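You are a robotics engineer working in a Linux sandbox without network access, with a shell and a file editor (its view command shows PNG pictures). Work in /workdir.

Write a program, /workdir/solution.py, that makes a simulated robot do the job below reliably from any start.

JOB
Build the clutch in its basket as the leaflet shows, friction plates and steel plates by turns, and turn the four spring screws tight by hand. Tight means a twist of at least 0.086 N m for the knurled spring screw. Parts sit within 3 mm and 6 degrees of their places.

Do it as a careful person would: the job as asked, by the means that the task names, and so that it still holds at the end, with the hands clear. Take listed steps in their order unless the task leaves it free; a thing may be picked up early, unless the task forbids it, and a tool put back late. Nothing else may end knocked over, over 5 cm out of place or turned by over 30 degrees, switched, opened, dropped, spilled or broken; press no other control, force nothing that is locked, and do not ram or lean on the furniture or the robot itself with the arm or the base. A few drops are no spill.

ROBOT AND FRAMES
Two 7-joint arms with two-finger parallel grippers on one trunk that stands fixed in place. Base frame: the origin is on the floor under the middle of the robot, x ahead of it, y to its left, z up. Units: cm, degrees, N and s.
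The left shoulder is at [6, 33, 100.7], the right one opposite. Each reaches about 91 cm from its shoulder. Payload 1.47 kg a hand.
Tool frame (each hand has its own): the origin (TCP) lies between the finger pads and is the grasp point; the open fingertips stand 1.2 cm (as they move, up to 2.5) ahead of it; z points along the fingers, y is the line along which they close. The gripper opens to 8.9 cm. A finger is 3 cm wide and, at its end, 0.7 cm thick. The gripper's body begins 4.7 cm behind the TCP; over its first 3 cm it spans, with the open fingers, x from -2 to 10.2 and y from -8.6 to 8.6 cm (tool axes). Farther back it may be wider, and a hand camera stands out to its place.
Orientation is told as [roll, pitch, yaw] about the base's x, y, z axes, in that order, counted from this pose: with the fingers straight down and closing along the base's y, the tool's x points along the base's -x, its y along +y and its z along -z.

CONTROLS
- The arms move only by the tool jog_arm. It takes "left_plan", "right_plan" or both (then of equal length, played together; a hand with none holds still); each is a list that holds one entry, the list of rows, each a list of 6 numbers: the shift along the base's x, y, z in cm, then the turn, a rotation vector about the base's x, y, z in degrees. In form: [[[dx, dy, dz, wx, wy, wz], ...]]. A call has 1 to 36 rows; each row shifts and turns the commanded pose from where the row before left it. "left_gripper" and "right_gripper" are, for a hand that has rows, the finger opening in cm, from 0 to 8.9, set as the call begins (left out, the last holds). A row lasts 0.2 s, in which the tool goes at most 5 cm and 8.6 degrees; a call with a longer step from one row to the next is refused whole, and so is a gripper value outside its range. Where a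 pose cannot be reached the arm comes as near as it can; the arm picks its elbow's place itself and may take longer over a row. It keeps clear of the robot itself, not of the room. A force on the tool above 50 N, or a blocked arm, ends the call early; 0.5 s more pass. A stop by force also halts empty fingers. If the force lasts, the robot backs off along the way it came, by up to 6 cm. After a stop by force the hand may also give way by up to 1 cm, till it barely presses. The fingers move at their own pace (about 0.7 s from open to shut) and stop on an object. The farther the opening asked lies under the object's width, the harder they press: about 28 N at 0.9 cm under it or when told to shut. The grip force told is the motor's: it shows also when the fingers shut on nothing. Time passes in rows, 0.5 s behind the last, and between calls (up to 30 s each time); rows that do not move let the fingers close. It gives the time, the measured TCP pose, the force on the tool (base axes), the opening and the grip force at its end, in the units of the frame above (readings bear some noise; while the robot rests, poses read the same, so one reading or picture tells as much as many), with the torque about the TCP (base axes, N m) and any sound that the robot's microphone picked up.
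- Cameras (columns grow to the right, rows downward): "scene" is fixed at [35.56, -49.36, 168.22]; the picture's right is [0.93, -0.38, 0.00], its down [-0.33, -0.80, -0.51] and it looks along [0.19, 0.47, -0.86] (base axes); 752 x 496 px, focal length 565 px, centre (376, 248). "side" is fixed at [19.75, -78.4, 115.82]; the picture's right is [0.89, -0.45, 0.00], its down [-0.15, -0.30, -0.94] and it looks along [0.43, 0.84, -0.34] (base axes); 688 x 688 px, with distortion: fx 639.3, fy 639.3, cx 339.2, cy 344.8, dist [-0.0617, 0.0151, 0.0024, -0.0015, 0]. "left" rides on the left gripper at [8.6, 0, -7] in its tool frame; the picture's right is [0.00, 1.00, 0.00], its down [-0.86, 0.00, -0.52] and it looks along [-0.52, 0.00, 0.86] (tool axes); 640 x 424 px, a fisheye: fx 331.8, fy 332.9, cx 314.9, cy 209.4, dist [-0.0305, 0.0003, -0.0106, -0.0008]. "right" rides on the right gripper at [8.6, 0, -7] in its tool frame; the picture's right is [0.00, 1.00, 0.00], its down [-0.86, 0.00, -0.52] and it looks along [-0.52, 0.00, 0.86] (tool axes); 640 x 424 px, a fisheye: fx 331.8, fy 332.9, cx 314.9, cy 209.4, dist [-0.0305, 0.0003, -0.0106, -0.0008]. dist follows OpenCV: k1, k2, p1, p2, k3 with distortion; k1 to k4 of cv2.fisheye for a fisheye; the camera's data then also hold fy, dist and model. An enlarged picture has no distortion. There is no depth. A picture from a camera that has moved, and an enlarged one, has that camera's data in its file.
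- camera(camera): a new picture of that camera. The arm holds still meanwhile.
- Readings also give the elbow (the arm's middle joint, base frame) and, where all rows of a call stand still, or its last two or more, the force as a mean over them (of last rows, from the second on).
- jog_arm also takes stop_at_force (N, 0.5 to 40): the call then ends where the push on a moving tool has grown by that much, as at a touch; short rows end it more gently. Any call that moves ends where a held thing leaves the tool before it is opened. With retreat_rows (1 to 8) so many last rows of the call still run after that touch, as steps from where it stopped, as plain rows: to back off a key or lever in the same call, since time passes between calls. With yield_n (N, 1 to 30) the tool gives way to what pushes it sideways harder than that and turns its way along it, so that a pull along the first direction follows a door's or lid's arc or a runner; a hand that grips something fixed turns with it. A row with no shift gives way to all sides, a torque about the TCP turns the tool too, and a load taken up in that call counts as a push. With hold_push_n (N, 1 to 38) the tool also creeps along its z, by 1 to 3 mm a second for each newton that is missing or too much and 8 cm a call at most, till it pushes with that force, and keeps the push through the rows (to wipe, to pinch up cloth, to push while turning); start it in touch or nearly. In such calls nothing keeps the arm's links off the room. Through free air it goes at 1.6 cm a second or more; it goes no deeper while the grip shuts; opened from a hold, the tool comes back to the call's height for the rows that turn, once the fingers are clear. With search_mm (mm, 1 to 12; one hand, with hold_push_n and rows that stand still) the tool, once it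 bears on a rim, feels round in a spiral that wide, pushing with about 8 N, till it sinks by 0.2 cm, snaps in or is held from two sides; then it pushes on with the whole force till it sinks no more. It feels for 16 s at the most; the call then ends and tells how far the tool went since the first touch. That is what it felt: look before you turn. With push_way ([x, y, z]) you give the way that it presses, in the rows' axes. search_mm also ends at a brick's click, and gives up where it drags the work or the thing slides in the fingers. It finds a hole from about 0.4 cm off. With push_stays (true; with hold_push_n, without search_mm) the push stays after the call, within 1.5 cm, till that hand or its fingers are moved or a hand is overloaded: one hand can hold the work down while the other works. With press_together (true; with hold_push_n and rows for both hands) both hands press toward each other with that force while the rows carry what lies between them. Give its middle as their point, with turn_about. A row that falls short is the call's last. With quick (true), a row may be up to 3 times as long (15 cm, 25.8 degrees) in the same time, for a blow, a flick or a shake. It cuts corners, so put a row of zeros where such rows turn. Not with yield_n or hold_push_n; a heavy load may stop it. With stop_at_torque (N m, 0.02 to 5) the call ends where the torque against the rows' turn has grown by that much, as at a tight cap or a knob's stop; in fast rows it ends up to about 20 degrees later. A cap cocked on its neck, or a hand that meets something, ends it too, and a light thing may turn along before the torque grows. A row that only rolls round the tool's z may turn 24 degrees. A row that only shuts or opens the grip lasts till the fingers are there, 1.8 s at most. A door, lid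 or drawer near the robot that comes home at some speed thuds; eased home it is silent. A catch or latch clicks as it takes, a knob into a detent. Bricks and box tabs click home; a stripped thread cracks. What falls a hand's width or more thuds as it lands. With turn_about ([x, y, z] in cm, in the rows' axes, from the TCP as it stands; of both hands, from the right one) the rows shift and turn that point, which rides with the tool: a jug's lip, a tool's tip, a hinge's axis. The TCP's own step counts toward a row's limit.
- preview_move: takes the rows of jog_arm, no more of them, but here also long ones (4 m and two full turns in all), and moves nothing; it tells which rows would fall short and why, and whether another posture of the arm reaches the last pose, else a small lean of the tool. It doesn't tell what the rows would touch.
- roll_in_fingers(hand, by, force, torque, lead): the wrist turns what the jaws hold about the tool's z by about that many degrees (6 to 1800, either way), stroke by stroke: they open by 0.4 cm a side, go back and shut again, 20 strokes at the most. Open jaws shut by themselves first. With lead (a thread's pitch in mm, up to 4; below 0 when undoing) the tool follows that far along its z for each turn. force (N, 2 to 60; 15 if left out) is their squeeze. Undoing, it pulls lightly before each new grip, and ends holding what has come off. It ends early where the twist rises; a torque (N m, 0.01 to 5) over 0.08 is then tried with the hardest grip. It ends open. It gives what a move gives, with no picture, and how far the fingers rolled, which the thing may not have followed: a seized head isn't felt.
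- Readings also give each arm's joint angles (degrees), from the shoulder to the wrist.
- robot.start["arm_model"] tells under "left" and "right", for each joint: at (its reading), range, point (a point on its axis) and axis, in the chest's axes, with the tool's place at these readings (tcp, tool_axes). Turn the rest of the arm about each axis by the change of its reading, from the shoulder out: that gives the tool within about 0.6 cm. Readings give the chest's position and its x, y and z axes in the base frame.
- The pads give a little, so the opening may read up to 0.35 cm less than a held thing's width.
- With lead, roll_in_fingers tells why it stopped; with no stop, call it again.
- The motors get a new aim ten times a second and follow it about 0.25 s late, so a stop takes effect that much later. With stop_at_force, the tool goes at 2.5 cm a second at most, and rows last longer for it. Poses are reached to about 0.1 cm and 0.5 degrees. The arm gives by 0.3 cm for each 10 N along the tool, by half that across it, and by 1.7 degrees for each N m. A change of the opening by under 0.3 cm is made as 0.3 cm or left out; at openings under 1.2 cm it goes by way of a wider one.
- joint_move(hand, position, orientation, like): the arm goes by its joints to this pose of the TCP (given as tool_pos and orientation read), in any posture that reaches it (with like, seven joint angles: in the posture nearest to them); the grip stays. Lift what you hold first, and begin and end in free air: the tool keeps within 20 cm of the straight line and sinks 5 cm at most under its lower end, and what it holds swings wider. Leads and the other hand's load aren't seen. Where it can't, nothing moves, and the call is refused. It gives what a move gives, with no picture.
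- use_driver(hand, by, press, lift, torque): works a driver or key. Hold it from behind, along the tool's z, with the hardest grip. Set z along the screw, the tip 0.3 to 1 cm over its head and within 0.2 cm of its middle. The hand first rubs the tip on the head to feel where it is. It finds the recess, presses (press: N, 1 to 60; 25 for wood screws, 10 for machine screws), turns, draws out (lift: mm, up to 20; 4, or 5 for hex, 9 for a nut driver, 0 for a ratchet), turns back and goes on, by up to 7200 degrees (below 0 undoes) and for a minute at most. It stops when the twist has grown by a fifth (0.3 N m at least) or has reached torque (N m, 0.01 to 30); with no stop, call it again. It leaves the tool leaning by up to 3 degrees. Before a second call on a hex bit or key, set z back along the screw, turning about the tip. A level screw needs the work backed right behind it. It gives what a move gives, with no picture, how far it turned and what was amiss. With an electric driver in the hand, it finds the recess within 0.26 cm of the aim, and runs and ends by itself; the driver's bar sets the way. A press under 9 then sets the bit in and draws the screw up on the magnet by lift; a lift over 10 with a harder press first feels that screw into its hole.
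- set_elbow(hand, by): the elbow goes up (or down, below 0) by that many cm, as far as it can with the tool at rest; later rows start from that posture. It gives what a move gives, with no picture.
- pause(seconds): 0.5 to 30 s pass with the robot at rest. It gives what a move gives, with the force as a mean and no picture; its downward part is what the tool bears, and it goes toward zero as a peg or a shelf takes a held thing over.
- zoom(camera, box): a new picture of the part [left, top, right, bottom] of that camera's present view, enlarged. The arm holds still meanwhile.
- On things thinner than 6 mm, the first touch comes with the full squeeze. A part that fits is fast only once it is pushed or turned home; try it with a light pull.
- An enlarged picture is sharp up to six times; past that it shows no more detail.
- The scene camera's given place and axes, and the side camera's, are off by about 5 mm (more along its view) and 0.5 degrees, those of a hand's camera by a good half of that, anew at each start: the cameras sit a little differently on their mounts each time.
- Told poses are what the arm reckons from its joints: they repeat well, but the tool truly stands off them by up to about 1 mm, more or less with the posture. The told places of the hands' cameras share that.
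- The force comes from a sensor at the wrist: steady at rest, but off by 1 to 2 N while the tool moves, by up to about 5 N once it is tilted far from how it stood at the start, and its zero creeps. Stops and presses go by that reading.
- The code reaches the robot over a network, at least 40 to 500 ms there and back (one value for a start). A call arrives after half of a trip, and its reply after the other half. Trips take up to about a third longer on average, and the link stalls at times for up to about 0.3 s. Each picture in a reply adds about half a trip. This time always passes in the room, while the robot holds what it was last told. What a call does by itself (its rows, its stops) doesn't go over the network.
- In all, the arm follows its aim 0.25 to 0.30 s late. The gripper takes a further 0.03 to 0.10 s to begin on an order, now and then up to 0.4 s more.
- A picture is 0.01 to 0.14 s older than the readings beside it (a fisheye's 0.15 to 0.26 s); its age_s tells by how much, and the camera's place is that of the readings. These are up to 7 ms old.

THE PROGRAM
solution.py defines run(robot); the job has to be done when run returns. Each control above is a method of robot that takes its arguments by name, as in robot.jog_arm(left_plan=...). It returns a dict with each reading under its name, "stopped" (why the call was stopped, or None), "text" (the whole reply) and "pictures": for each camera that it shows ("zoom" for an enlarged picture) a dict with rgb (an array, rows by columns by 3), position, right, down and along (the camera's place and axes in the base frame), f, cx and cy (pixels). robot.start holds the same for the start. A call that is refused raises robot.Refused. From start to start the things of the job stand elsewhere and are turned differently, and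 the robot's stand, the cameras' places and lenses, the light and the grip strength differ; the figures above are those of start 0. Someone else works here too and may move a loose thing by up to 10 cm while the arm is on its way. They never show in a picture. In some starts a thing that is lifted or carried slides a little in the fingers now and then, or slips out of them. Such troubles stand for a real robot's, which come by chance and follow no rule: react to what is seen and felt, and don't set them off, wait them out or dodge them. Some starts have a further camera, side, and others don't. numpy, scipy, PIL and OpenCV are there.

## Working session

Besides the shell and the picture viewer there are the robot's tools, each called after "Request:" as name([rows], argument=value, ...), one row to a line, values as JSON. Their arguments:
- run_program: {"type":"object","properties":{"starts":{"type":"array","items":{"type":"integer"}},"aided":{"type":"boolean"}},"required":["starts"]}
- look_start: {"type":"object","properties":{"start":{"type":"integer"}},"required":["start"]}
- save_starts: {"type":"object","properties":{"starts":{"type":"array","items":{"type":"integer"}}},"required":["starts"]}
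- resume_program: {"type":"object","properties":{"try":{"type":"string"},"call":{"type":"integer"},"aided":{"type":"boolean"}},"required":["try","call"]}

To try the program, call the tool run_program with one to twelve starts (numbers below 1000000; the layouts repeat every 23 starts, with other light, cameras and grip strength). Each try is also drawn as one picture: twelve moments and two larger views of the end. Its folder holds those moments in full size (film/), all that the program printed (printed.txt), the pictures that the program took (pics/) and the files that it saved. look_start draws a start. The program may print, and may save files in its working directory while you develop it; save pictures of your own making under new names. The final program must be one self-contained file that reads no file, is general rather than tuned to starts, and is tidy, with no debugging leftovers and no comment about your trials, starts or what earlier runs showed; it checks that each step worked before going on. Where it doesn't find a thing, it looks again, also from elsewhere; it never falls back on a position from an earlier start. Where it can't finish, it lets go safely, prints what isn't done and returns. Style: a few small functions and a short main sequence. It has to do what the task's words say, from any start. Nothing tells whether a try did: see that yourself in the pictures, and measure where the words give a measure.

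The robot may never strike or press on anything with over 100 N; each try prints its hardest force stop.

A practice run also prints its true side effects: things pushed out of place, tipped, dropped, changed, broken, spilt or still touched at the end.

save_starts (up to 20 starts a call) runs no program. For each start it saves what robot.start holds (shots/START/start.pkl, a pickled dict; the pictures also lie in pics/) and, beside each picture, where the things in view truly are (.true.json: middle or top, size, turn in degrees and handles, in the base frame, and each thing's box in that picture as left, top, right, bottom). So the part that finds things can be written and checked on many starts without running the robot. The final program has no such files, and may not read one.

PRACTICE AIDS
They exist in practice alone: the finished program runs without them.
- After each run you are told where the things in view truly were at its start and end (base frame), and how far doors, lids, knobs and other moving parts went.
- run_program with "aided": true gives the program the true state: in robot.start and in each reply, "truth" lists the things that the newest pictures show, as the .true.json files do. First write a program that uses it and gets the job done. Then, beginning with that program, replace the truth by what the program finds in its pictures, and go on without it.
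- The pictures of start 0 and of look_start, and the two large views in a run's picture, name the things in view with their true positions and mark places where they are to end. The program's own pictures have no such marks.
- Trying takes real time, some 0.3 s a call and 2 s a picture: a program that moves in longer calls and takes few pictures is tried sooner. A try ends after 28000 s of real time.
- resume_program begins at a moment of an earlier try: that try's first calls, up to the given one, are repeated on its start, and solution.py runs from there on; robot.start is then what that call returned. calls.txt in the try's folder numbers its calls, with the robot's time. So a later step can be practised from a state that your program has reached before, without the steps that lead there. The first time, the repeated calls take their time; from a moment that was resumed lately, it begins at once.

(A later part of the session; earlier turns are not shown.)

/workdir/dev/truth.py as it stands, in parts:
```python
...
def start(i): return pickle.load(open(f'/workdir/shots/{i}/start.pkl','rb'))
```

Request:
run_program(starts=[124,125,126,127,128,129,130,131,132,133,134,135])

```text
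start 124: the program ran to its end; ended at 1975 s after 604 calls; force stops 0; side effects: none; picture: runs/044_start124/film.png
truly, at the start (base frame, cm): brown friction plate middle [52.4, 26.0, 75.5], turned -97.0 degrees; plain steel plate middle [52.9, -17.5, 75.5], turned -66.0 degrees; brown friction plate middle [54.3, 41.2, 75.5], turned -79.0 degrees; plain steel plate middle [56.2, -32.1, 75.5], turned -44.0 degrees; brown friction plate middle [70.0, 23.3, 75.5], turned -54.0 degrees; red pressure plate middle [70.3, 45.5, 76.0], turned 58.0 degrees; clutch spring middle [56.8, -7.5, 75.1], turned 167.0 degrees; clutch spring middle [67.4, -12.0, 75.1], turned -106.0 degrees; clutch spring middle [64.8, -18.3, 75.1], turned 136.0 degrees; clutch spring middle [66.9, -26.0, 75.1], turned 97.0 degrees; knurled spring screw middle [76.1, -7.3, 75.0], turned -33.0 degrees; knurled spring screw middle [74.5, -20.8, 76.0], turned -90.0 degrees; knurled spring screw middle [74.5, -25.2, 76.0], turned -90.0 degrees; knurled spring screw middle [70.7, -31.0, 75.0], turned -170.0 degrees; wooden plate rest middle [54.5, -24.8, 74.7], turned -77.0 degrees; drilled screw block middle [74.5, -23.0, 75.1], turned -90.0 degrees
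truly, at the end (base frame, cm): brown friction plate middle [64.0, 4.0, 78.2], turned -90.0 degrees; plain steel plate middle [63.9, 4.0, 78.0], turned -60.0 degrees; brown friction plate middle [64.0, 4.0, 78.6], turned -90.0 degrees; plain steel plate middle [64.0, 4.0, 78.4], turned -60.0 degrees; brown friction plate middle [64.0, 3.9, 77.7], turned -45.0 degrees; red pressure plate middle [63.9, 4.0, 79.8], turned 0.0 degrees; clutch spring middle [62.0, 2.1, 80.7], turned 159.0 degrees; clutch spring middle [65.9, 5.9, 80.7], turned -95.0 degrees; clutch spring middle [65.9, 2.1, 80.7], turned 150.0 degrees; clutch spring middle [62.1, 5.9, 80.7], turned 117.0 degrees; knurled spring screw middle [65.9, 2.1, 81.6], turned 95.0 degrees; knurled spring screw middle [62.1, 5.9, 81.6], turned -85.0 degrees; knurled spring screw middle [65.9, 5.9, 81.6], turned -74.0 degrees; knurled spring screw middle [62.1, 2.1, 81.6], turned -75.0 degrees; wooden plate rest middle [53.4, 33.6, 74.7], turned -97.0 degrees; wooden plate rest middle [54.5, -24.8, 74.7], turned -77.0 degrees
The clutch is built and its four screws are tight.

start 125: the program ran to its end; ended at 1841 s after 538 calls; force stops 0; side effects: none; picture: runs/044_start125/film.png
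truly, at the start (base frame, cm): brown friction plate middle [52.2, 28.4, 75.5], turned -102.0 degrees; plain steel plate middle [58.9, -17.7, 75.5], turned -88.0 degrees; brown friction plate middle [55.5, 43.4, 75.5], turned -84.0 degrees; plain steel plate middle [56.6, -32.5, 75.5], turned -66.0 degrees; brown friction plate middle [70.0, 23.3, 75.5], turned -54.0 degrees; red pressure plate middle [70.4, 41.6, 76.4], turned -74.0 degrees; clutch spring middle [76.2, 0.7, 75.1], turned 180.0 degrees; clutch spring middle [70.6, -20.5, 75.1], turned 168.0 degrees; clutch spring middle [67.9, -29.5, 75.1], turned -37.0 degrees; clutch spring middle [67.5, -24.4, 75.1], turned 169.0 degrees; knurled spring screw middle [75.1, -21.3, 76.0], turned -90.0 degrees; knurled spring screw middle [86.3, -21.3, 75.0], turned 74.0 degrees; knurled spring screw middle [75.1, -30.1, 76.0], turned -90.0 degrees; knurled spring screw middle [78.6, -36.1, 75.0], turned -123.0 degrees; wooden plate rest middle [57.8, -25.1, 74.7], turned -99.0 degrees; drilled screw block middle [75.1, -27.9, 75.1], turned -90.0 degrees
truly, at the end (base frame, cm): brown friction plate middle [64.0, 4.0, 78.2], turned -90.0 degrees; plain steel plate middle [64.0, 4.0, 78.0], turned -60.0 degrees; brown friction plate middle [64.1, 4.0, 78.6], turned -90.0 degrees; plain steel plate middle [64.0, 4.0, 78.4], turned -60.0 degrees; brown friction plate middle [64.0, 4.1, 77.7], turned -45.0 degrees; red pressure plate middle [64.0, 4.0, 79.8], turned -90.0 degrees; clutch spring middle [65.9, 5.9, 80.7], turned -174.0 degrees; clutch spring middle [62.1, 2.0, 80.7], turned -168.0 degrees; clutch spring middle [62.1, 5.9, 80.7], turned -13.0 degrees; clutch spring middle [65.9, 2.1, 80.7], turned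 -173.0 degrees; knurled spring screw middle [62.1, 5.9, 81.6], turned -81.0 degrees; knurled spring screw middle [65.9, 2.1, 81.6], turned -178.0 degrees; knurled spring screw middle [65.9, 5.9, 81.6], turned -55.0 degrees; knurled spring screw middle [62.1, 2.1, 81.6], turned -120.0 degrees; wooden plate rest middle [53.8, 35.9, 74.7], turned -102.0 degrees; wooden plate rest middle [57.8, -25.1, 74.7], turned -99.0 degrees
The clutch is built and its four screws are tight.

start 126: the program ran to its end; ended at 1908 s after 562 calls; force stops 0; side effects: none; picture: runs/044_start126/film.png
truly, at the start (base frame, cm): brown friction plate middle [48.5, 34.0, 75.5], turned -108.0 degrees; plain steel plate middle [53.2, -10.0, 75.5], turned -90.0 degrees; brown friction plate middle [53.2, 48.7, 75.5], turned -90.0 degrees; plain steel plate middle [50.4, -24.8, 75.5], turned -68.0 degrees; brown friction plate middle [63.2, 29.2, 75.5], turned -72.0 degrees; red pressure plate middle [64.7, 48.4, 76.0], turned 177.0 degrees; clutch spring middle [63.1, -5.8, 75.1], turned -37.0 degrees; clutch spring middle [64.9, -14.7, 75.1], turned -97.0 degrees; clutch spring middle [63.0, -24.1, 75.1], turned -76.0 degrees; clutch spring middle [63.0, -36.7, 75.1], turned -63.0 degrees; knurled spring screw middle [70.1, -4.4, 75.0], turned 127.0 degrees; knurled spring screw middle [78.0, -17.6, 75.0], turned -6.0 degrees; knurled spring screw middle [69.5, -20.2, 76.0], turned -90.0 degrees; knurled spring screw middle [77.3, -25.5, 75.0], turned -34.0 degrees; wooden plate rest middle [51.8, -17.4, 74.7], turned -101.0 degrees
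truly, at the end (base frame, cm): brown friction plate middle [59.0, 9.0, 78.6], turned -91.0 degrees; plain steel plate middle [59.0, 9.0, 78.0], turned -60.0 degrees; brown friction plate middle [58.9, 9.0, 78.2], turned -90.0 degrees; plain steel plate middle [59.1, 8.9, 78.4], turned -60.0 degrees; brown friction plate middle [59.0, 8.9, 77.7], turned -45.0 degrees; red pressure plate middle [58.9, 9.0, 79.8], turned 90.0 degrees; clutch spring middle [57.1, 10.9, 80.7], turned -18.0 degrees; clutch spring middle [57.1, 7.2, 80.7], turned -77.0 degrees; clutch spring middle [61.0, 7.1, 80.7], turned -42.0 degrees; clutch spring middle [60.9, 10.9, 80.7], turned -14.0 degrees; knurled spring screw middle [57.1, 7.1, 81.6], turned -68.0 degrees; knurled spring screw middle [57.1, 10.9, 81.6], turned -56.0 degrees; knurled spring screw middle [60.9, 10.9, 81.6], turned -32.0 degrees; knurled spring screw middle [60.9, 7.1, 81.6], turned 176.0 degrees; wooden plate rest middle [50.9, 41.3, 74.7], turned -108.0 degrees; wooden plate rest middle [65.6, 36.5, 74.7], turned -108.0 degrees
The clutch is built and its four screws are tight.

start 127: the program ran to its end; ended at 1878 s after 558 calls; force stops 0; side effects: none; picture: runs/044_start127/film.png
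truly, at the start (base frame, cm): brown friction plate middle [48.8, 39.4, 75.5], turned -100.0 degrees; plain steel plate middle [48.1, -3.1, 75.5], turned -75.0 degrees; brown friction plate middle [51.5, 54.6, 75.5], turned -82.0 degrees; plain steel plate middle [49.2, -18.0, 75.5], turned -53.0 degrees; brown friction plate middle [64.1, 36.7, 75.5], turned -64.0 degrees; red pressure plate middle [61.1, 61.9, 75.8], turned -32.0 degrees; clutch spring middle [60.3, -9.7, 75.1], turned 161.0 degrees; clutch spring middle [64.3, -11.8, 75.1], turned 78.0 degrees; clutch spring middle [64.3, -5.2, 75.1], turned -70.0 degrees; clutch spring middle [74.4, -22.6, 75.1], turned -17.0 degrees; knurled spring screw middle [62.8, -0.1, 75.0], turned -69.0 degrees; knurled spring screw middle [77.7, -11.0, 75.0], turned 84.0 degrees; knurled spring screw middle [79.4, -16.3, 75.0], turned -26.0 degrees; knurled spring screw middle [81.0, -26.5, 75.0], turned 42.0 degrees; wooden plate rest middle [48.6, -10.5, 74.7], turned -86.0 degrees; wooden plate rest middle [50.2, 47.0, 74.7], turned -100.0 degrees
truly, at the end (base frame, cm): brown friction plate middle [59.0, 14.0, 78.6], turned -90.0 degrees; plain steel plate middle [59.0, 14.0, 78.4], turned -60.0 degrees; brown friction plate middle [59.0, 14.0, 78.2], turned -90.0 degrees; plain steel plate middle [58.9, 14.0, 78.0], turned -60.0 degrees; brown friction plate middle [59.1, 14.0, 77.7], turned -45.0 degrees; red pressure plate middle [59.0, 14.0, 79.8], turned -90.0 degrees; clutch spring middle [57.0, 12.1, 80.7], turned 174.0 degrees; clutch spring middle [60.9, 12.0, 80.7], turned 96.0 degrees; clutch spring middle [57.0, 15.9, 80.7], turned -60.0 degrees; clutch spring middle [60.8, 15.9, 80.7], turned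 7.0 degrees; knurled spring screw middle [57.1, 12.1, 81.6], turned -23.0 degrees; knurled spring screw middle [57.1, 15.9, 81.6], turned -118.0 degrees; knurled spring screw middle [60.9, 12.1, 81.6], turned -66.0 degrees; knurled spring screw middle [60.9, 15.9, 81.6], turned -15.0 degrees; wooden plate rest middle [50.2, 47.0, 74.7], turned -100.0 degrees; wooden plate rest middle [65.5, 44.2, 74.7], turned -100.0 degrees
The clutch is built and its four screws are tight.

start 128: the program ran to its end; ended at 2655 s after 835 calls; force stops 0; side effects: none; picture: runs/044_start128/film.png
truly, at the start (base frame, cm): brown friction plate middle [53.1, 37.0, 75.5], turned -96.0 degrees; plain steel plate middle [52.5, -8.7, 75.5], turned -67.0 degrees; brown friction plate middle [54.5, 52.4, 75.5], turned -78.0 degrees; plain steel plate middle [55.7, -23.4, 75.5], turned -45.0 degrees; brown friction plate middle [68.5, 35.3, 75.5], turned -60.0 degrees; red pressure plate middle [63.4, 45.1, 76.1], turned 61.0 degrees; clutch spring middle [71.0, 3.6, 75.1], turned -50.0 degrees; clutch spring middle [63.3, -9.7, 75.1], turned -25.0 degrees; clutch spring middle [67.8, -20.3, 75.1], turned -88.0 degrees; clutch spring middle [75.7, -26.2, 75.1], turned 62.0 degrees; knurled spring screw middle [64.6, -1.9, 75.0], turned 151.0 degrees; knurled spring screw middle [84.5, -11.8, 75.0], turned -74.0 degrees; knurled spring screw middle [70.3, -11.6, 75.0], turned 96.0 degrees; knurled spring screw middle [81.6, -21.1, 75.0], turned -35.0 degrees; wooden plate rest middle [54.1, -16.1, 74.7], turned -78.0 degrees; drilled screw block middle [74.5, -13.0, 75.1], turned -90.0 degrees
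truly, at the end (base frame, cm): brown friction plate middle [64.1, 14.0, 78.2], turned -90.0 degrees; plain steel plate middle [64.0, 14.0, 78.0], turned -90.0 degrees; brown friction plate middle [64.0, 14.1, 78.6], turned -90.0 degrees; plain steel plate middle [64.1, 14.0, 78.4], turned -60.0 degrees; brown friction plate middle [64.0, 14.0, 77.7], turned -45.0 degrees; red pressure plate middle [64.0, 14.0, 79.8], turned -1.0 degrees; clutch spring middle [62.1, 15.8, 80.7], turned 2.0 degrees; clutch spring middle [65.8, 12.1, 80.7], turned -2.0 degrees; clutch spring middle [62.1, 12.1, 80.7], turned 126.0 degrees; clutch spring middle [65.9, 15.9, 80.7], turned 96.0 degrees; knurled spring screw middle [62.1, 15.9, 81.6], turned 155.0 degrees; knurled spring screw middle [65.9, 12.1, 81.6], turned -129.0 degrees; knurled spring screw middle [62.1, 12.1, 81.6], turned -127.0 degrees; knurled spring screw middle [65.9, 15.9, 81.6], turned 137.0 degrees; wooden plate rest middle [53.9, 44.6, 74.7], turned -96.0 degrees; wooden plate rest middle [69.3, 43.0, 74.7], turned -96.0 degrees
the arm did not get there (stopped in row 8 (right hand): the held thing left the tool; the commanded pose is now the measured one); looking again
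The clutch is built and its four screws are tight.

start 129: the program ran to its end; ended at 1931 s after 574 calls; force stops 0; side effects: none; picture: runs/044_start129/film.png
truly, at the start (base frame, cm): brown friction plate middle [52.2, 23.5, 75.5], turned -91.0 degrees; plain steel plate middle [58.3, -17.4, 75.5], turned -92.0 degrees; brown friction plate middle [52.3, 38.9, 75.5], turned -73.0 degrees; plain steel plate middle [54.9, -32.0, 75.5], turned -70.0 degrees; brown friction plate middle [70.0, 23.3, 75.5], turned -54.0 degrees; red pressure plate middle [69.3, 34.7, 76.4], turned 2.0 degrees; clutch spring middle [69.2, -12.0, 75.1], turned -96.0 degrees; clutch spring middle [67.7, -19.2, 75.1], turned 140.0 degrees; clutch spring middle [69.1, -24.0, 75.1], turned -97.0 degrees; clutch spring middle [67.4, -31.2, 75.1], turned -1.0 degrees; knurled spring screw middle [75.2, -9.4, 75.0], turned -104.0 degrees; knurled spring screw middle [74.5, -20.8, 76.0], turned -90.0 degrees; knurled spring screw middle [83.3, -23.6, 75.0], turned -65.0 degrees; knurled spring screw middle [73.5, -36.2, 75.0], turned -85.0 degrees; wooden plate rest middle [56.6, -24.7, 74.7], turned -103.0 degrees; wooden plate rest middle [52.2, 31.2, 74.7], turned -91.0 degrees
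truly, at the end (base frame, cm): brown friction plate middle [64.0, 4.1, 78.6], turned -90.0 degrees; plain steel plate middle [64.0, 3.9, 78.0], turned -60.0 degrees; brown friction plate middle [64.0, 4.0, 77.7], turned -90.0 degrees; plain steel plate middle [64.0, 4.0, 78.4], turned -60.0 degrees; brown friction plate middle [64.0, 3.9, 78.2], turned -45.0 degrees; red pressure plate middle [64.0, 4.0, 79.8], turned 90.0 degrees; clutch spring middle [65.9, 6.0, 80.7], turned -86.0 degrees; clutch spring middle [65.9, 2.1, 80.7], turned 154.0 degrees; clutch spring middle [62.1, 2.1, 80.7], turned -71.0 degrees; clutch spring middle [62.1, 5.9, 80.7], turned 28.0 degrees; knurled spring screw middle [62.1, 5.9, 81.6], turned -95.0 degrees; knurled spring screw middle [65.9, 5.9, 81.6], turned -50.0 degrees; knurled spring screw middle [65.9, 2.1, 81.6], turned 107.0 degrees; knurled spring screw middle [62.1, 2.1, 81.6], turned -86.0 degrees; wooden plate rest middle [52.2, 31.2, 74.7], turned -91.0 degrees; wooden plate rest middle [56.6, -24.7, 74.7], turned -103.0 degrees
the arm did not get there (stopped in row 5 (left hand): the held thing left the tool; the commanded pose is now the measured one); looking again
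The clutch is built and its four screws are tight.

start 130: the program ran to its end; ended at 2005 s after 586 calls; force stops 0; side effects: none; picture: runs/044_start130/film.png
truly, at the start (base frame, cm): brown friction plate middle [45.5, 30.6, 75.5], turned -90.0 degrees; plain steel plate middle [43.1, -9.9, 75.5], turned -74.0 degrees; brown friction plate middle [45.5, 46.0, 75.5], turned -72.0 degrees; plain steel plate middle [44.3, -24.8, 75.5], turned -52.0 degrees; brown friction plate middle [60.0, 28.3, 75.5], turned -54.0 degrees; red pressure plate middle [62.7, 41.0, 76.4], turned -47.0 degrees; clutch spring middle [55.9, -8.5, 75.1], turned -115.0 degrees; clutch spring middle [54.0, -13.6, 75.1], turned 16.0 degrees; clutch spring middle [59.8, -17.0, 75.1], turned -121.0 degrees; clutch spring middle [74.5, -28.9, 75.1], turned 112.0 degrees; knurled spring screw middle [66.0, -2.0, 75.0], turned -106.0 degrees; knurled spring screw middle [64.5, -15.8, 76.0], turned -90.0 degrees; knurled spring screw middle [64.5, -20.2, 76.0], turned -90.0 degrees; knurled spring screw middle [80.6, -18.4, 75.0], turned 104.0 degrees; wooden plate rest middle [43.7, -17.4, 74.7], turned -85.0 degrees; wooden plate rest middle [45.5, 38.3, 74.7], turned -90.0 degrees
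truly, at the end (base frame, cm): brown friction plate middle [54.0, 9.0, 78.6], turned -90.0 degrees; plain steel plate middle [54.0, 9.0, 78.4], turned -60.0 degrees; brown friction plate middle [54.0, 9.0, 78.2], turned -89.0 degrees; plain steel plate middle [53.9, 9.0, 78.0], turned -62.0 degrees; brown friction plate middle [54.0, 9.0, 77.7], turned -45.0 degrees; red pressure plate middle [54.0, 9.0, 79.8], turned -90.0 degrees; clutch spring middle [52.1, 10.9, 80.7], turned -99.0 degrees; clutch spring middle [55.8, 7.1, 80.7], turned -21.0 degrees; clutch spring middle [52.1, 7.1, 80.7], turned -99.0 degrees; clutch spring middle [55.8, 10.9, 80.7], turned 141.0 degrees; knurled spring screw middle [55.9, 7.1, 81.6], turned -155.0 degrees; knurled spring screw middle [55.9, 10.9, 81.6], turned -11.0 degrees; knurled spring screw middle [52.1, 10.9, 81.6], turned -25.0 degrees; knurled spring screw middle [52.1, 7.1, 81.6], turned -11.0 degrees; wooden plate rest middle [45.5, 38.3, 74.7], turned -90.0 degrees; wooden plate rest middle [60.0, 36.0, 74.7], turned -90.0 degrees
the screw does not go onto its post; looking again
The clutch is built and its four screws are tight.

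start 131: the program ran to its end; ended at 2621 s after 791 calls; force stops 0; side effects: none; picture: runs/044_start131/film.png
truly, at the start (base frame, cm): brown friction plate middle [53.9, 27.9, 75.5], turned -89.0 degrees; plain steel plate middle [52.7, -13.4, 75.5], turned -74.0 degrees; brown friction plate middle [53.5, 43.3, 75.6], turned -71.0 degrees; plain steel plate middle [54.1, -28.3, 75.5], turned -52.0 degrees; brown friction plate middle [69.4, 28.1, 75.5], turned -53.0 degrees; red pressure plate middle [63.7, 39.2, 76.5], turned -6.0 degrees; clutch spring middle [64.5, -14.3, 75.1], turned 117.0 degrees; clutch spring middle [72.1, -10.3, 75.1], turned -72.0 degrees; clutch spring middle [70.7, -27.1, 75.1], turned 60.0 degrees; clutch spring middle [66.9, -22.9, 75.1], turned 137.0 degrees; knurled spring screw middle [73.8, -6.8, 75.3], turned -40.0 degrees; knurled spring screw middle [75.9, -24.2, 76.0], turned -87.0 degrees; knurled spring screw middle [76.2, -28.6, 76.0], turned -87.0 degrees; knurled spring screw middle [88.4, -27.5, 75.0], turned -129.0 degrees; wooden plate rest middle [53.4, -20.9, 74.7], turned -85.0 degrees
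truly, at the end (base frame, cm): brown friction plate middle [64.0, 4.0, 78.2], turned -90.0 degrees; plain steel plate middle [64.0, 4.0, 78.4], turned -60.0 degrees; brown friction plate middle [64.0, 3.9, 78.6], turned -90.0 degrees; plain steel plate middle [64.0, 3.9, 78.0], turned -59.0 degrees; brown friction plate middle [64.0, 4.0, 77.7], turned -45.0 degrees; red pressure plate middle [64.0, 3.9, 79.8], turned -90.0 degrees; clutch spring middle [65.9, 2.0, 80.7], turned 99.0 degrees; clutch spring middle [66.0, 6.0, 80.7], turned -85.0 degrees; clutch spring middle [62.1, 5.8, 80.7], turned 84.0 degrees; clutch spring middle [62.1, 2.0, 80.7], turned 163.0 degrees; knurled spring screw middle [65.9, 2.1, 81.6], turned -135.0 degrees; knurled spring screw middle [65.9, 5.9, 81.6], turned -30.0 degrees; knurled spring screw middle [62.1, 5.9, 81.6], turned -2.0 degrees; knurled spring screw middle [62.1, 2.1, 81.6], turned 179.0 degrees; wooden plate rest middle [53.7, 35.6, 74.7], turned -89.0 degrees; wooden plate rest middle [69.4, 35.8, 74.7], turned -89.0 degrees
the grip on the spring is 0.0 cm wide; looking again
the arm did not get there (stopped in row 8 (right hand): the held thing left the tool; the commanded pose is now the measured one); looking again
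the arm did not get there (stopped in row 10 (right hand): the held thing left the tool; the commanded pose is now the measured one); looking again
The clutch is built and its four screws are tight.

start 132: the program ran to its end; ended at 1971 s after 534 calls; force stops 0; side effects: none; picture: runs/044_start132/film.png
truly, at the start (base frame, cm): brown friction plate middle [44.7, 23.0, 75.5], turned -96.0 degrees; plain steel plate middle [43.6, -20.0, 75.5], turned -81.0 degrees; brown friction plate middle [46.4, 38.3, 75.5], turned -78.0 degrees; plain steel plate middle [43.0, -35.0, 75.5], turned -59.0 degrees; brown friction plate middle [60.1, 21.2, 75.5], turned -60.0 degrees; red pressure plate middle [57.8, 46.5, 75.8], turned 123.0 degrees; clutch spring middle [56.3, -16.5, 75.1], turned -76.0 degrees; clutch spring middle [53.6, -26.5, 75.1], turned -105.0 degrees; clutch spring middle [58.5, -26.3, 75.1], turned 149.0 degrees; clutch spring middle [59.9, -38.8, 75.1], turned -14.0 degrees; knurled spring screw middle [65.7, -18.9, 76.0], turned -90.0 degrees; knurled spring screw middle [65.7, -23.3, 76.0], turned -90.0 degrees; knurled spring screw middle [76.3, -27.7, 75.0], turned -8.0 degrees; knurled spring screw middle [72.0, -34.8, 75.0], turned 53.0 degrees; wooden plate rest middle [43.3, -27.5, 74.7], turned -92.0 degrees; wooden plate rest middle [45.5, 30.6, 74.7], turned -96.0 degrees
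truly, at the end (base frame, cm): brown friction plate middle [54.0, -1.0, 78.2], turned -90.0 degrees; plain steel plate middle [53.9, -1.0, 78.0], turned -59.0 degrees; brown friction plate middle [54.0, -0.9, 78.6], turned -90.0 degrees; plain steel plate middle [54.0, -1.1, 78.4], turned -60.0 degrees; brown friction plate middle [54.0, -1.0, 77.7], turned -135.0 degrees; red pressure plate middle [54.0, -1.1, 79.8], turned 90.0 degrees; clutch spring middle [52.1, 0.8, 80.7], turned -50.0 degrees; clutch spring middle [52.0, -2.9, 80.7], turned -82.0 degrees; clutch spring middle [55.9, -3.0, 80.7], turned 168.0 degrees; clutch spring middle [55.8, 1.0, 80.7], turned 21.0 degrees; knurled spring screw middle [52.1, 0.9, 81.6], turned -113.0 degrees; knurled spring screw middle [55.9, 0.9, 81.6], turned -42.0 degrees; knurled spring screw middle [52.1, -2.9, 81.6], turned -109.0 degrees; knurled spring screw middle [55.9, -2.9, 81.6], turned -66.0 degrees; wooden plate rest middle [45.5, 30.6, 74.7], turned -96.0 degrees; wooden plate rest middle [43.3, -27.5, 74.7], turned -92.0 degrees
The clutch is built and its four screws are tight.

start 133: the program ran to its end; ended at 1818 s after 533 calls; force stops 0; side effects: none; picture: runs/044_start133/film.png
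truly, at the start (base frame, cm): brown friction plate middle [47.7, 31.1, 75.5], turned -98.0 degrees; plain steel plate middle [53.0, -9.3, 75.5], turned -82.0 degrees; brown friction plate middle [49.7, 46.4, 75.5], turned -80.0 degrees; plain steel plate middle [52.1, -24.3, 75.5], turned -60.0 degrees; brown friction plate middle [65.0, 33.3, 75.5], turned -54.0 degrees; red pressure plate middle [65.4, 50.1, 76.4], turned 95.0 degrees; clutch spring middle [63.0, -5.4, 75.1], turned 161.0 degrees; clutch spring middle [63.6, -9.8, 75.1], turned -151.0 degrees; clutch spring middle [75.4, -15.6, 75.1], turned -79.0 degrees; clutch spring middle [75.3, -29.4, 75.1], turned 169.0 degrees; knurled spring screw middle [66.4, 0.9, 75.0], turned -167.0 degrees; knurled spring screw middle [80.5, -14.5, 75.0], turned 71.0 degrees; knurled spring screw middle [63.7, -23.8, 75.0], turned 138.0 degrees; knurled spring screw middle [75.5, -22.2, 75.0], turned 133.0 degrees; wooden plate rest middle [52.6, -16.8, 74.7], turned -93.0 degrees; wooden plate rest middle [48.7, 38.7, 74.7], turned -98.0 degrees
truly, at the end (base frame, cm): brown friction plate middle [59.0, 14.0, 78.6], turned -90.0 degrees; plain steel plate middle [59.0, 14.0, 78.0], turned -59.0 degrees; brown friction plate middle [59.0, 14.0, 77.7], turned -90.0 degrees; plain steel plate middle [59.1, 14.0, 78.4], turned -60.0 degrees; brown friction plate middle [59.0, 14.0, 78.2], turned -45.0 degrees; red pressure plate middle [59.0, 14.0, 79.8], turned 0.0 degrees; clutch spring middle [60.9, 12.1, 80.7], turned 170.0 degrees; clutch spring middle [57.1, 12.0, 80.7], turned -129.0 degrees; clutch spring middle [57.1, 15.9, 80.7], turned -57.0 degrees; clutch spring middle [60.9, 15.8, 80.7], turned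 -156.0 degrees; knurled spring screw middle [57.1, 15.9, 81.6], turned 166.0 degrees; knurled spring screw middle [60.9, 15.9, 81.6], turned -11.0 degrees; knurled spring screw middle [60.9, 12.1, 81.6], turned -90.0 degrees; knurled spring screw middle [57.1, 12.1, 81.6], turned -108.0 degrees; wooden plate rest middle [48.7, 38.7, 74.7], turned -98.0 degrees; wooden plate rest middle [65.0, 41.0, 74.7], turned -90.0 degrees
The clutch is built and its four screws are tight.

start 134: the program ran to its end; ended at 1972 s after 596 calls; force stops 0; side effects: none; picture: runs/044_start134/film.png
truly, at the start (base frame, cm): brown friction plate middle [48.4, 21.4, 75.5], turned -89.0 degrees; plain steel plate middle [49.3, -19.2, 75.5], turned -82.0 degrees; brown friction plate middle [48.2, 36.8, 75.5], turned -71.0 degrees; plain steel plate middle [48.5, -34.2, 75.5], turned -60.0 degrees; brown friction plate middle [65.0, 23.3, 75.5], turned -54.0 degrees; red pressure plate middle [66.6, 44.9, 76.2], turned -151.0 degrees; clutch spring middle [60.1, -9.4, 75.1], turned 134.0 degrees; clutch spring middle [52.7, -8.8, 75.1], turned -70.0 degrees; clutch spring middle [58.9, -28.4, 75.1], turned -100.0 degrees; clutch spring middle [73.3, -38.4, 75.1], turned 162.0 degrees; knurled spring screw middle [71.9, -1.0, 75.0], turned 43.0 degrees; knurled spring screw middle [79.1, -17.8, 75.0], turned 104.0 degrees; knurled spring screw middle [83.9, -24.2, 75.0], turned 36.0 degrees; knurled spring screw middle [63.1, -33.6, 75.0], turned -120.0 degrees; wooden plate rest middle [48.3, 29.1, 74.7], turned -89.0 degrees; wooden plate rest middle [48.9, -26.7, 74.7], turned -93.0 degrees
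truly, at the end (base frame, cm): brown friction plate middle [59.0, 4.0, 78.6], turned -90.0 degrees; plain steel plate middle [58.9, 4.0, 78.0], turned -61.0 degrees; brown friction plate middle [59.0, 4.1, 77.7], turned -90.0 degrees; plain steel plate middle [59.0, 4.0, 78.4], turned -60.0 degrees; brown friction plate middle [59.0, 4.0, 78.2], turned -45.0 degrees; red pressure plate middle [59.0, 4.0, 79.8], turned 179.0 degrees; clutch spring middle [60.8, 2.1, 80.7], turned 134.0 degrees; clutch spring middle [60.9, 6.0, 80.7], turned -58.0 degrees; clutch spring middle [57.1, 2.1, 80.7], turned -72.0 degrees; clutch spring middle [57.0, 5.9, 80.7], turned -158.0 degrees; knurled spring screw middle [57.1, 5.9, 81.6], turned 177.0 degrees; knurled spring screw middle [60.9, 5.9, 81.6], turned 167.0 degrees; knurled spring screw middle [57.1, 2.1, 81.6], turned -41.0 degrees; knurled spring screw middle [60.9, 2.1, 81.6], turned -83.0 degrees; wooden plate rest middle [48.3, 29.1, 74.7], turned -89.0 degrees; wooden plate rest middle [48.9, -26.7, 74.7], turned -93.0 degrees
the grip on the spring is 0.0 cm wide; looking again
The clutch is built and its four screws are tight.

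start 135: the program ran to its end; ended at 1856 s after 531 calls; force stops 0; side effects: none; picture: runs/044_start135/film.png
truly, at the start (base frame, cm): brown friction plate middle [29.0, 30.6, 75.5], turned -88.0 degrees; plain steel plate middle [28.3, -3.8, 75.5], turned -79.0 degrees; brown friction plate middle [28.4, 46.0, 75.5], turned -70.0 degrees; plain steel plate middle [28.3, -18.8, 75.5], turned -57.0 degrees; brown friction plate middle [45.0, 33.3, 75.5], turned -54.0 degrees; red pressure plate middle [44.4, 52.5, 76.4], turned 78.0 degrees; clutch spring middle [38.0, 0.0, 75.1], turned 154.0 degrees; clutch spring middle [47.2, -0.7, 75.1], turned 37.0 degrees; clutch spring middle [40.4, -7.3, 75.1], turned 141.0 degrees; clutch spring middle [39.4, -26.5, 75.1], turned -180.0 degrees; knurled spring screw middle [45.8, -8.7, 76.0], turned -82.0 degrees; knurled spring screw middle [59.6, -13.1, 75.0], turned 16.0 degrees; knurled spring screw middle [66.1, -12.0, 75.0], turned -53.0 degrees; knurled spring screw middle [54.7, -23.4, 75.0], turned -81.0 degrees; drilled screw block middle [46.7, -15.3, 75.1], turned -82.0 degrees; leaflet middle [63.9, 14.0, 87.3], turned -90.0 degrees
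truly, at the end (base frame, cm): brown friction plate middle [39.1, 14.0, 78.6], turned 0.0 degrees; plain steel plate middle [39.0, 14.0, 78.4], turned 0.0 degrees; brown friction plate middle [39.0, 14.0, 77.7], turned -90.0 degrees; plain steel plate middle [39.1, 13.9, 78.0], turned 30.0 degrees; brown friction plate middle [39.0, 14.0, 78.2], turned -46.0 degrees; red pressure plate middle [39.0, 14.0, 79.8], turned 0.0 degrees; clutch spring middle [40.9, 12.0, 80.7], turned 162.0 degrees; clutch spring middle [40.9, 15.9, 80.7], turned 54.0 degrees; clutch spring middle [37.1, 12.1, 80.7], turned 161.0 degrees; clutch spring middle [37.1, 15.8, 80.7], turned -131.0 degrees; knurled spring screw middle [40.9, 15.9, 81.6], turned -19.0 degrees; knurled spring screw middle [37.1, 15.9, 81.6], turned -29.0 degrees; knurled spring screw middle [40.9, 12.1, 81.6], turned -41.0 degrees; knurled spring screw middle [37.1, 12.1, 81.6], turned -41.0 degrees; wooden plate rest middle [45.0, 41.0, 74.7], turned -90.0 degrees; wooden plate rest middle [28.7, 38.3, 74.7], turned -88.0 degrees
The clutch is built and its four screws are tight.
```

```bash
cd /workdir; md5sum solution.py keep/final_043.py runs/043_start112/solution.py runs/044_start135/solution.py; for d in runs/043_* runs/044_*; do echo "$(basename $d) calls $(wc -l < $d/calls.txt) rolls $(grep -c roll_in $d/calls.txt) | $(grep -v '^The clutch' $d/printed.txt | cut -c1-95 | tr '\n' '|')"; done; grep -n "open(\|import \|truth\|pickle" solution.py
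```

```text
18d73d6de407c3d6cce4fcebd6bd7508  solution.py
18d73d6de407c3d6cce4fcebd6bd7508  keep/final_043.py
18d73d6de407c3d6cce4fcebd6bd7508  runs/043_start112/solution.py
18d73d6de407c3d6cce4fcebd6bd7508  runs/044_start135/solution.py
043_start112 calls 557 rolls 12 | 
043_start113 calls 544 rolls 12 | 
043_start114 calls 599 rolls 12 | 
043_start115 calls 635 rolls 13 | the spring has been moved; looking again|the arm did not get there (stopped in row 5 (right hand): the held thing left the tool; the com|
043_start116 calls 644 rolls 13 | 
043_start117 calls 527 rolls 13 | 
043_start118 calls 588 rolls 12 | 
043_start119 calls 553 rolls 12 | 
043_start120 calls 566 rolls 15 | the screw has been moved; looking again|
043_start121 calls 522 rolls 13 | 
043_start122 calls 537 rolls 13 | 
043_start123 calls 541 rolls 12 | the spring has been moved; looking again|
044_start124 calls 604 rolls 16 | 
044_start125 calls 538 rolls 16 | 
044_start126 calls 562 rolls 13 | 
044_start127 calls 558 rolls 12 | 
044_start128 calls 835 rolls 15 | the arm did not get there (stopped in row 8 (right hand): the held thing left the tool; the com|
044_start129 calls 574 rolls 16 | the arm did not get there (stopped in row 5 (left hand): the held thing left the tool; the comm|
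044_start130 calls 586 rolls 12 | the screw does not go onto its post; looking again|
044_start131 calls 791 rolls 12 | the grip on the spring is 0.0 cm wide; looking again|the arm did not get there (stopped in row 8 (right hand): the held thing left the tool; the com|the arm did not get there (stopped in row 10 (right hand): the held thing left the tool; the co|
044_start132 calls 534 rolls 14 | 
044_start133 calls 533 rolls 14 | 
044_start134 calls 596 rolls 14 | the grip on the spring is 0.0 cm wide; looking again|
044_start135 calls 531 rolls 12 | 
5:import itertools
6:from collections import namedtuple
7:from contextlib import suppress
8:from functools import cached_property, lru_cache
10:import cv2
11:import numpy as np
12:from scipy import ndimage
13:from scipy.optimize import differential_evolution, least_squares
14:from scipy.spatial.transform import Rotation
```

View /workdir/runs/044_start131/film.png

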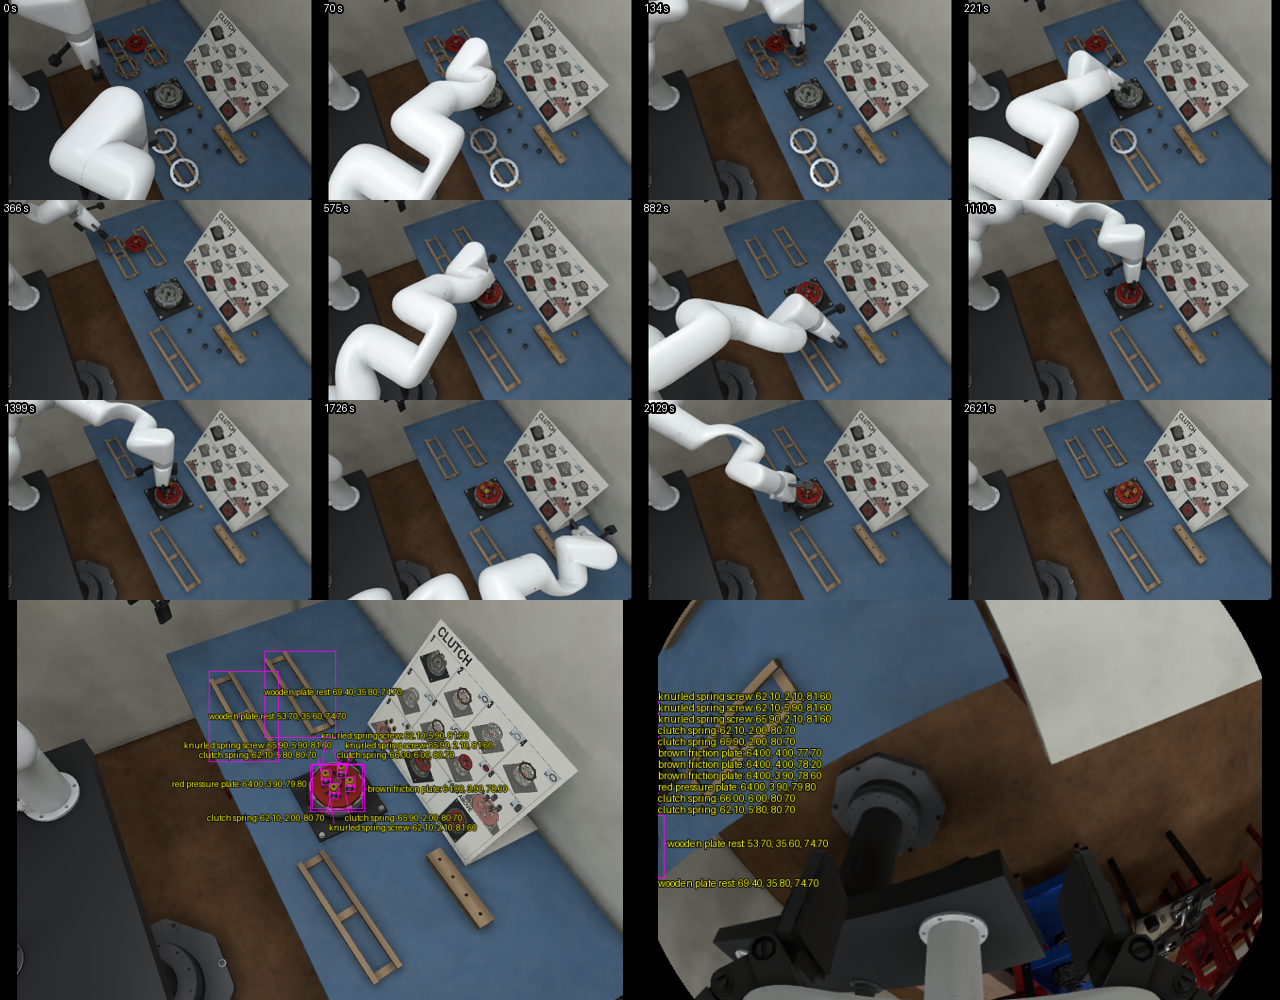

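```bash
cd /workdir && dev/py - <<'E'
from PIL import Image, ImageDraw
import numpy as np,glob,os,re,json
rows=[]
for run in ('044_start131','044_start134'):
    d='runs/'+run
    C=[(int(l.split()[0]),float(l.split()[1]),l.split()[-1]) for l in open(d+'/calls.txt')]
    fs=[f for f in sorted(glob.glob(d+'/pics/*.png'),key=lambda f:int(os.path.basename(f).split('_')[0])) if '/000_' not in f]
    m=dict(zip([c[0] for c in C if c[2] in('zoom','camera')],fs))
    K=[c for c in C if c[2] not in('set_elbow','joint_move')]
    s=''.join(c[2][0] for c in K)
    hit=[x.start()+2 for x in re.finditer(r'(?=cjzj{5,6}z)',s) if K[x.start()][1]>440]
    print(run,[(K[h][0],K[h][1]) for h in hit])
    h=K[hit[0]][0]
    before=[c for c in m if c<h][-4:]; after=[c for c in m if c>h and 'right' in m[c]][:2]
    ims=[]
    for c in [before[0],before[1],h]+after:
        im=Image.open(m[c]).convert('RGB').resize((400,300)); ImageDraw.Draw(im).text((4,4),f'{run} call {c}',fill=(255,255,0)); ims.append(np.array(im))
    rows.append(np.hstack(ims))
Image.fromarray(np.vstack(rows)).save('/tmp/a.png')
E
```

```text
044_start131 [(249, 612.2)]
044_start134 [(208, 450.3)]
```

View /tmp/a.png

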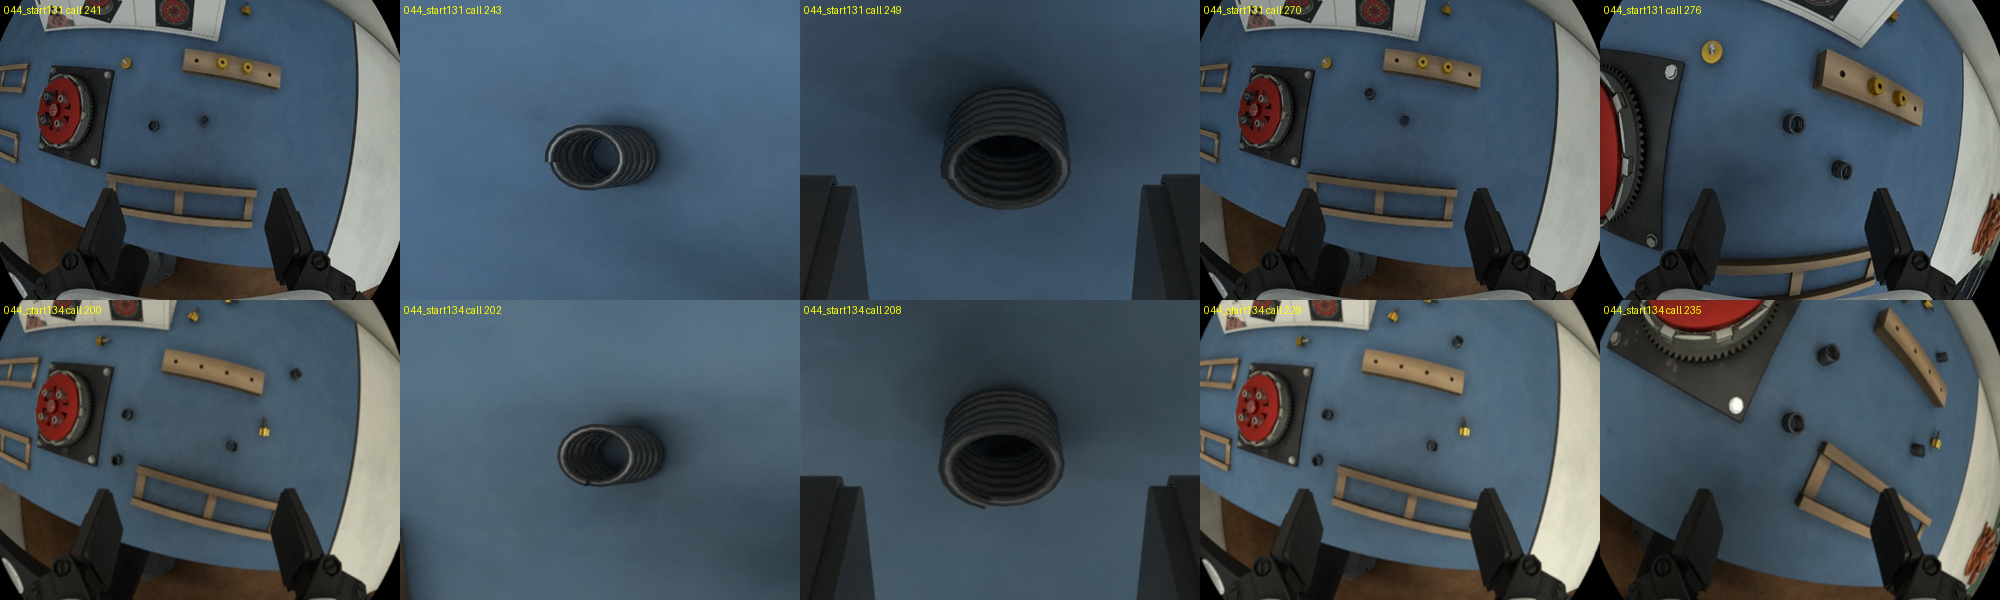

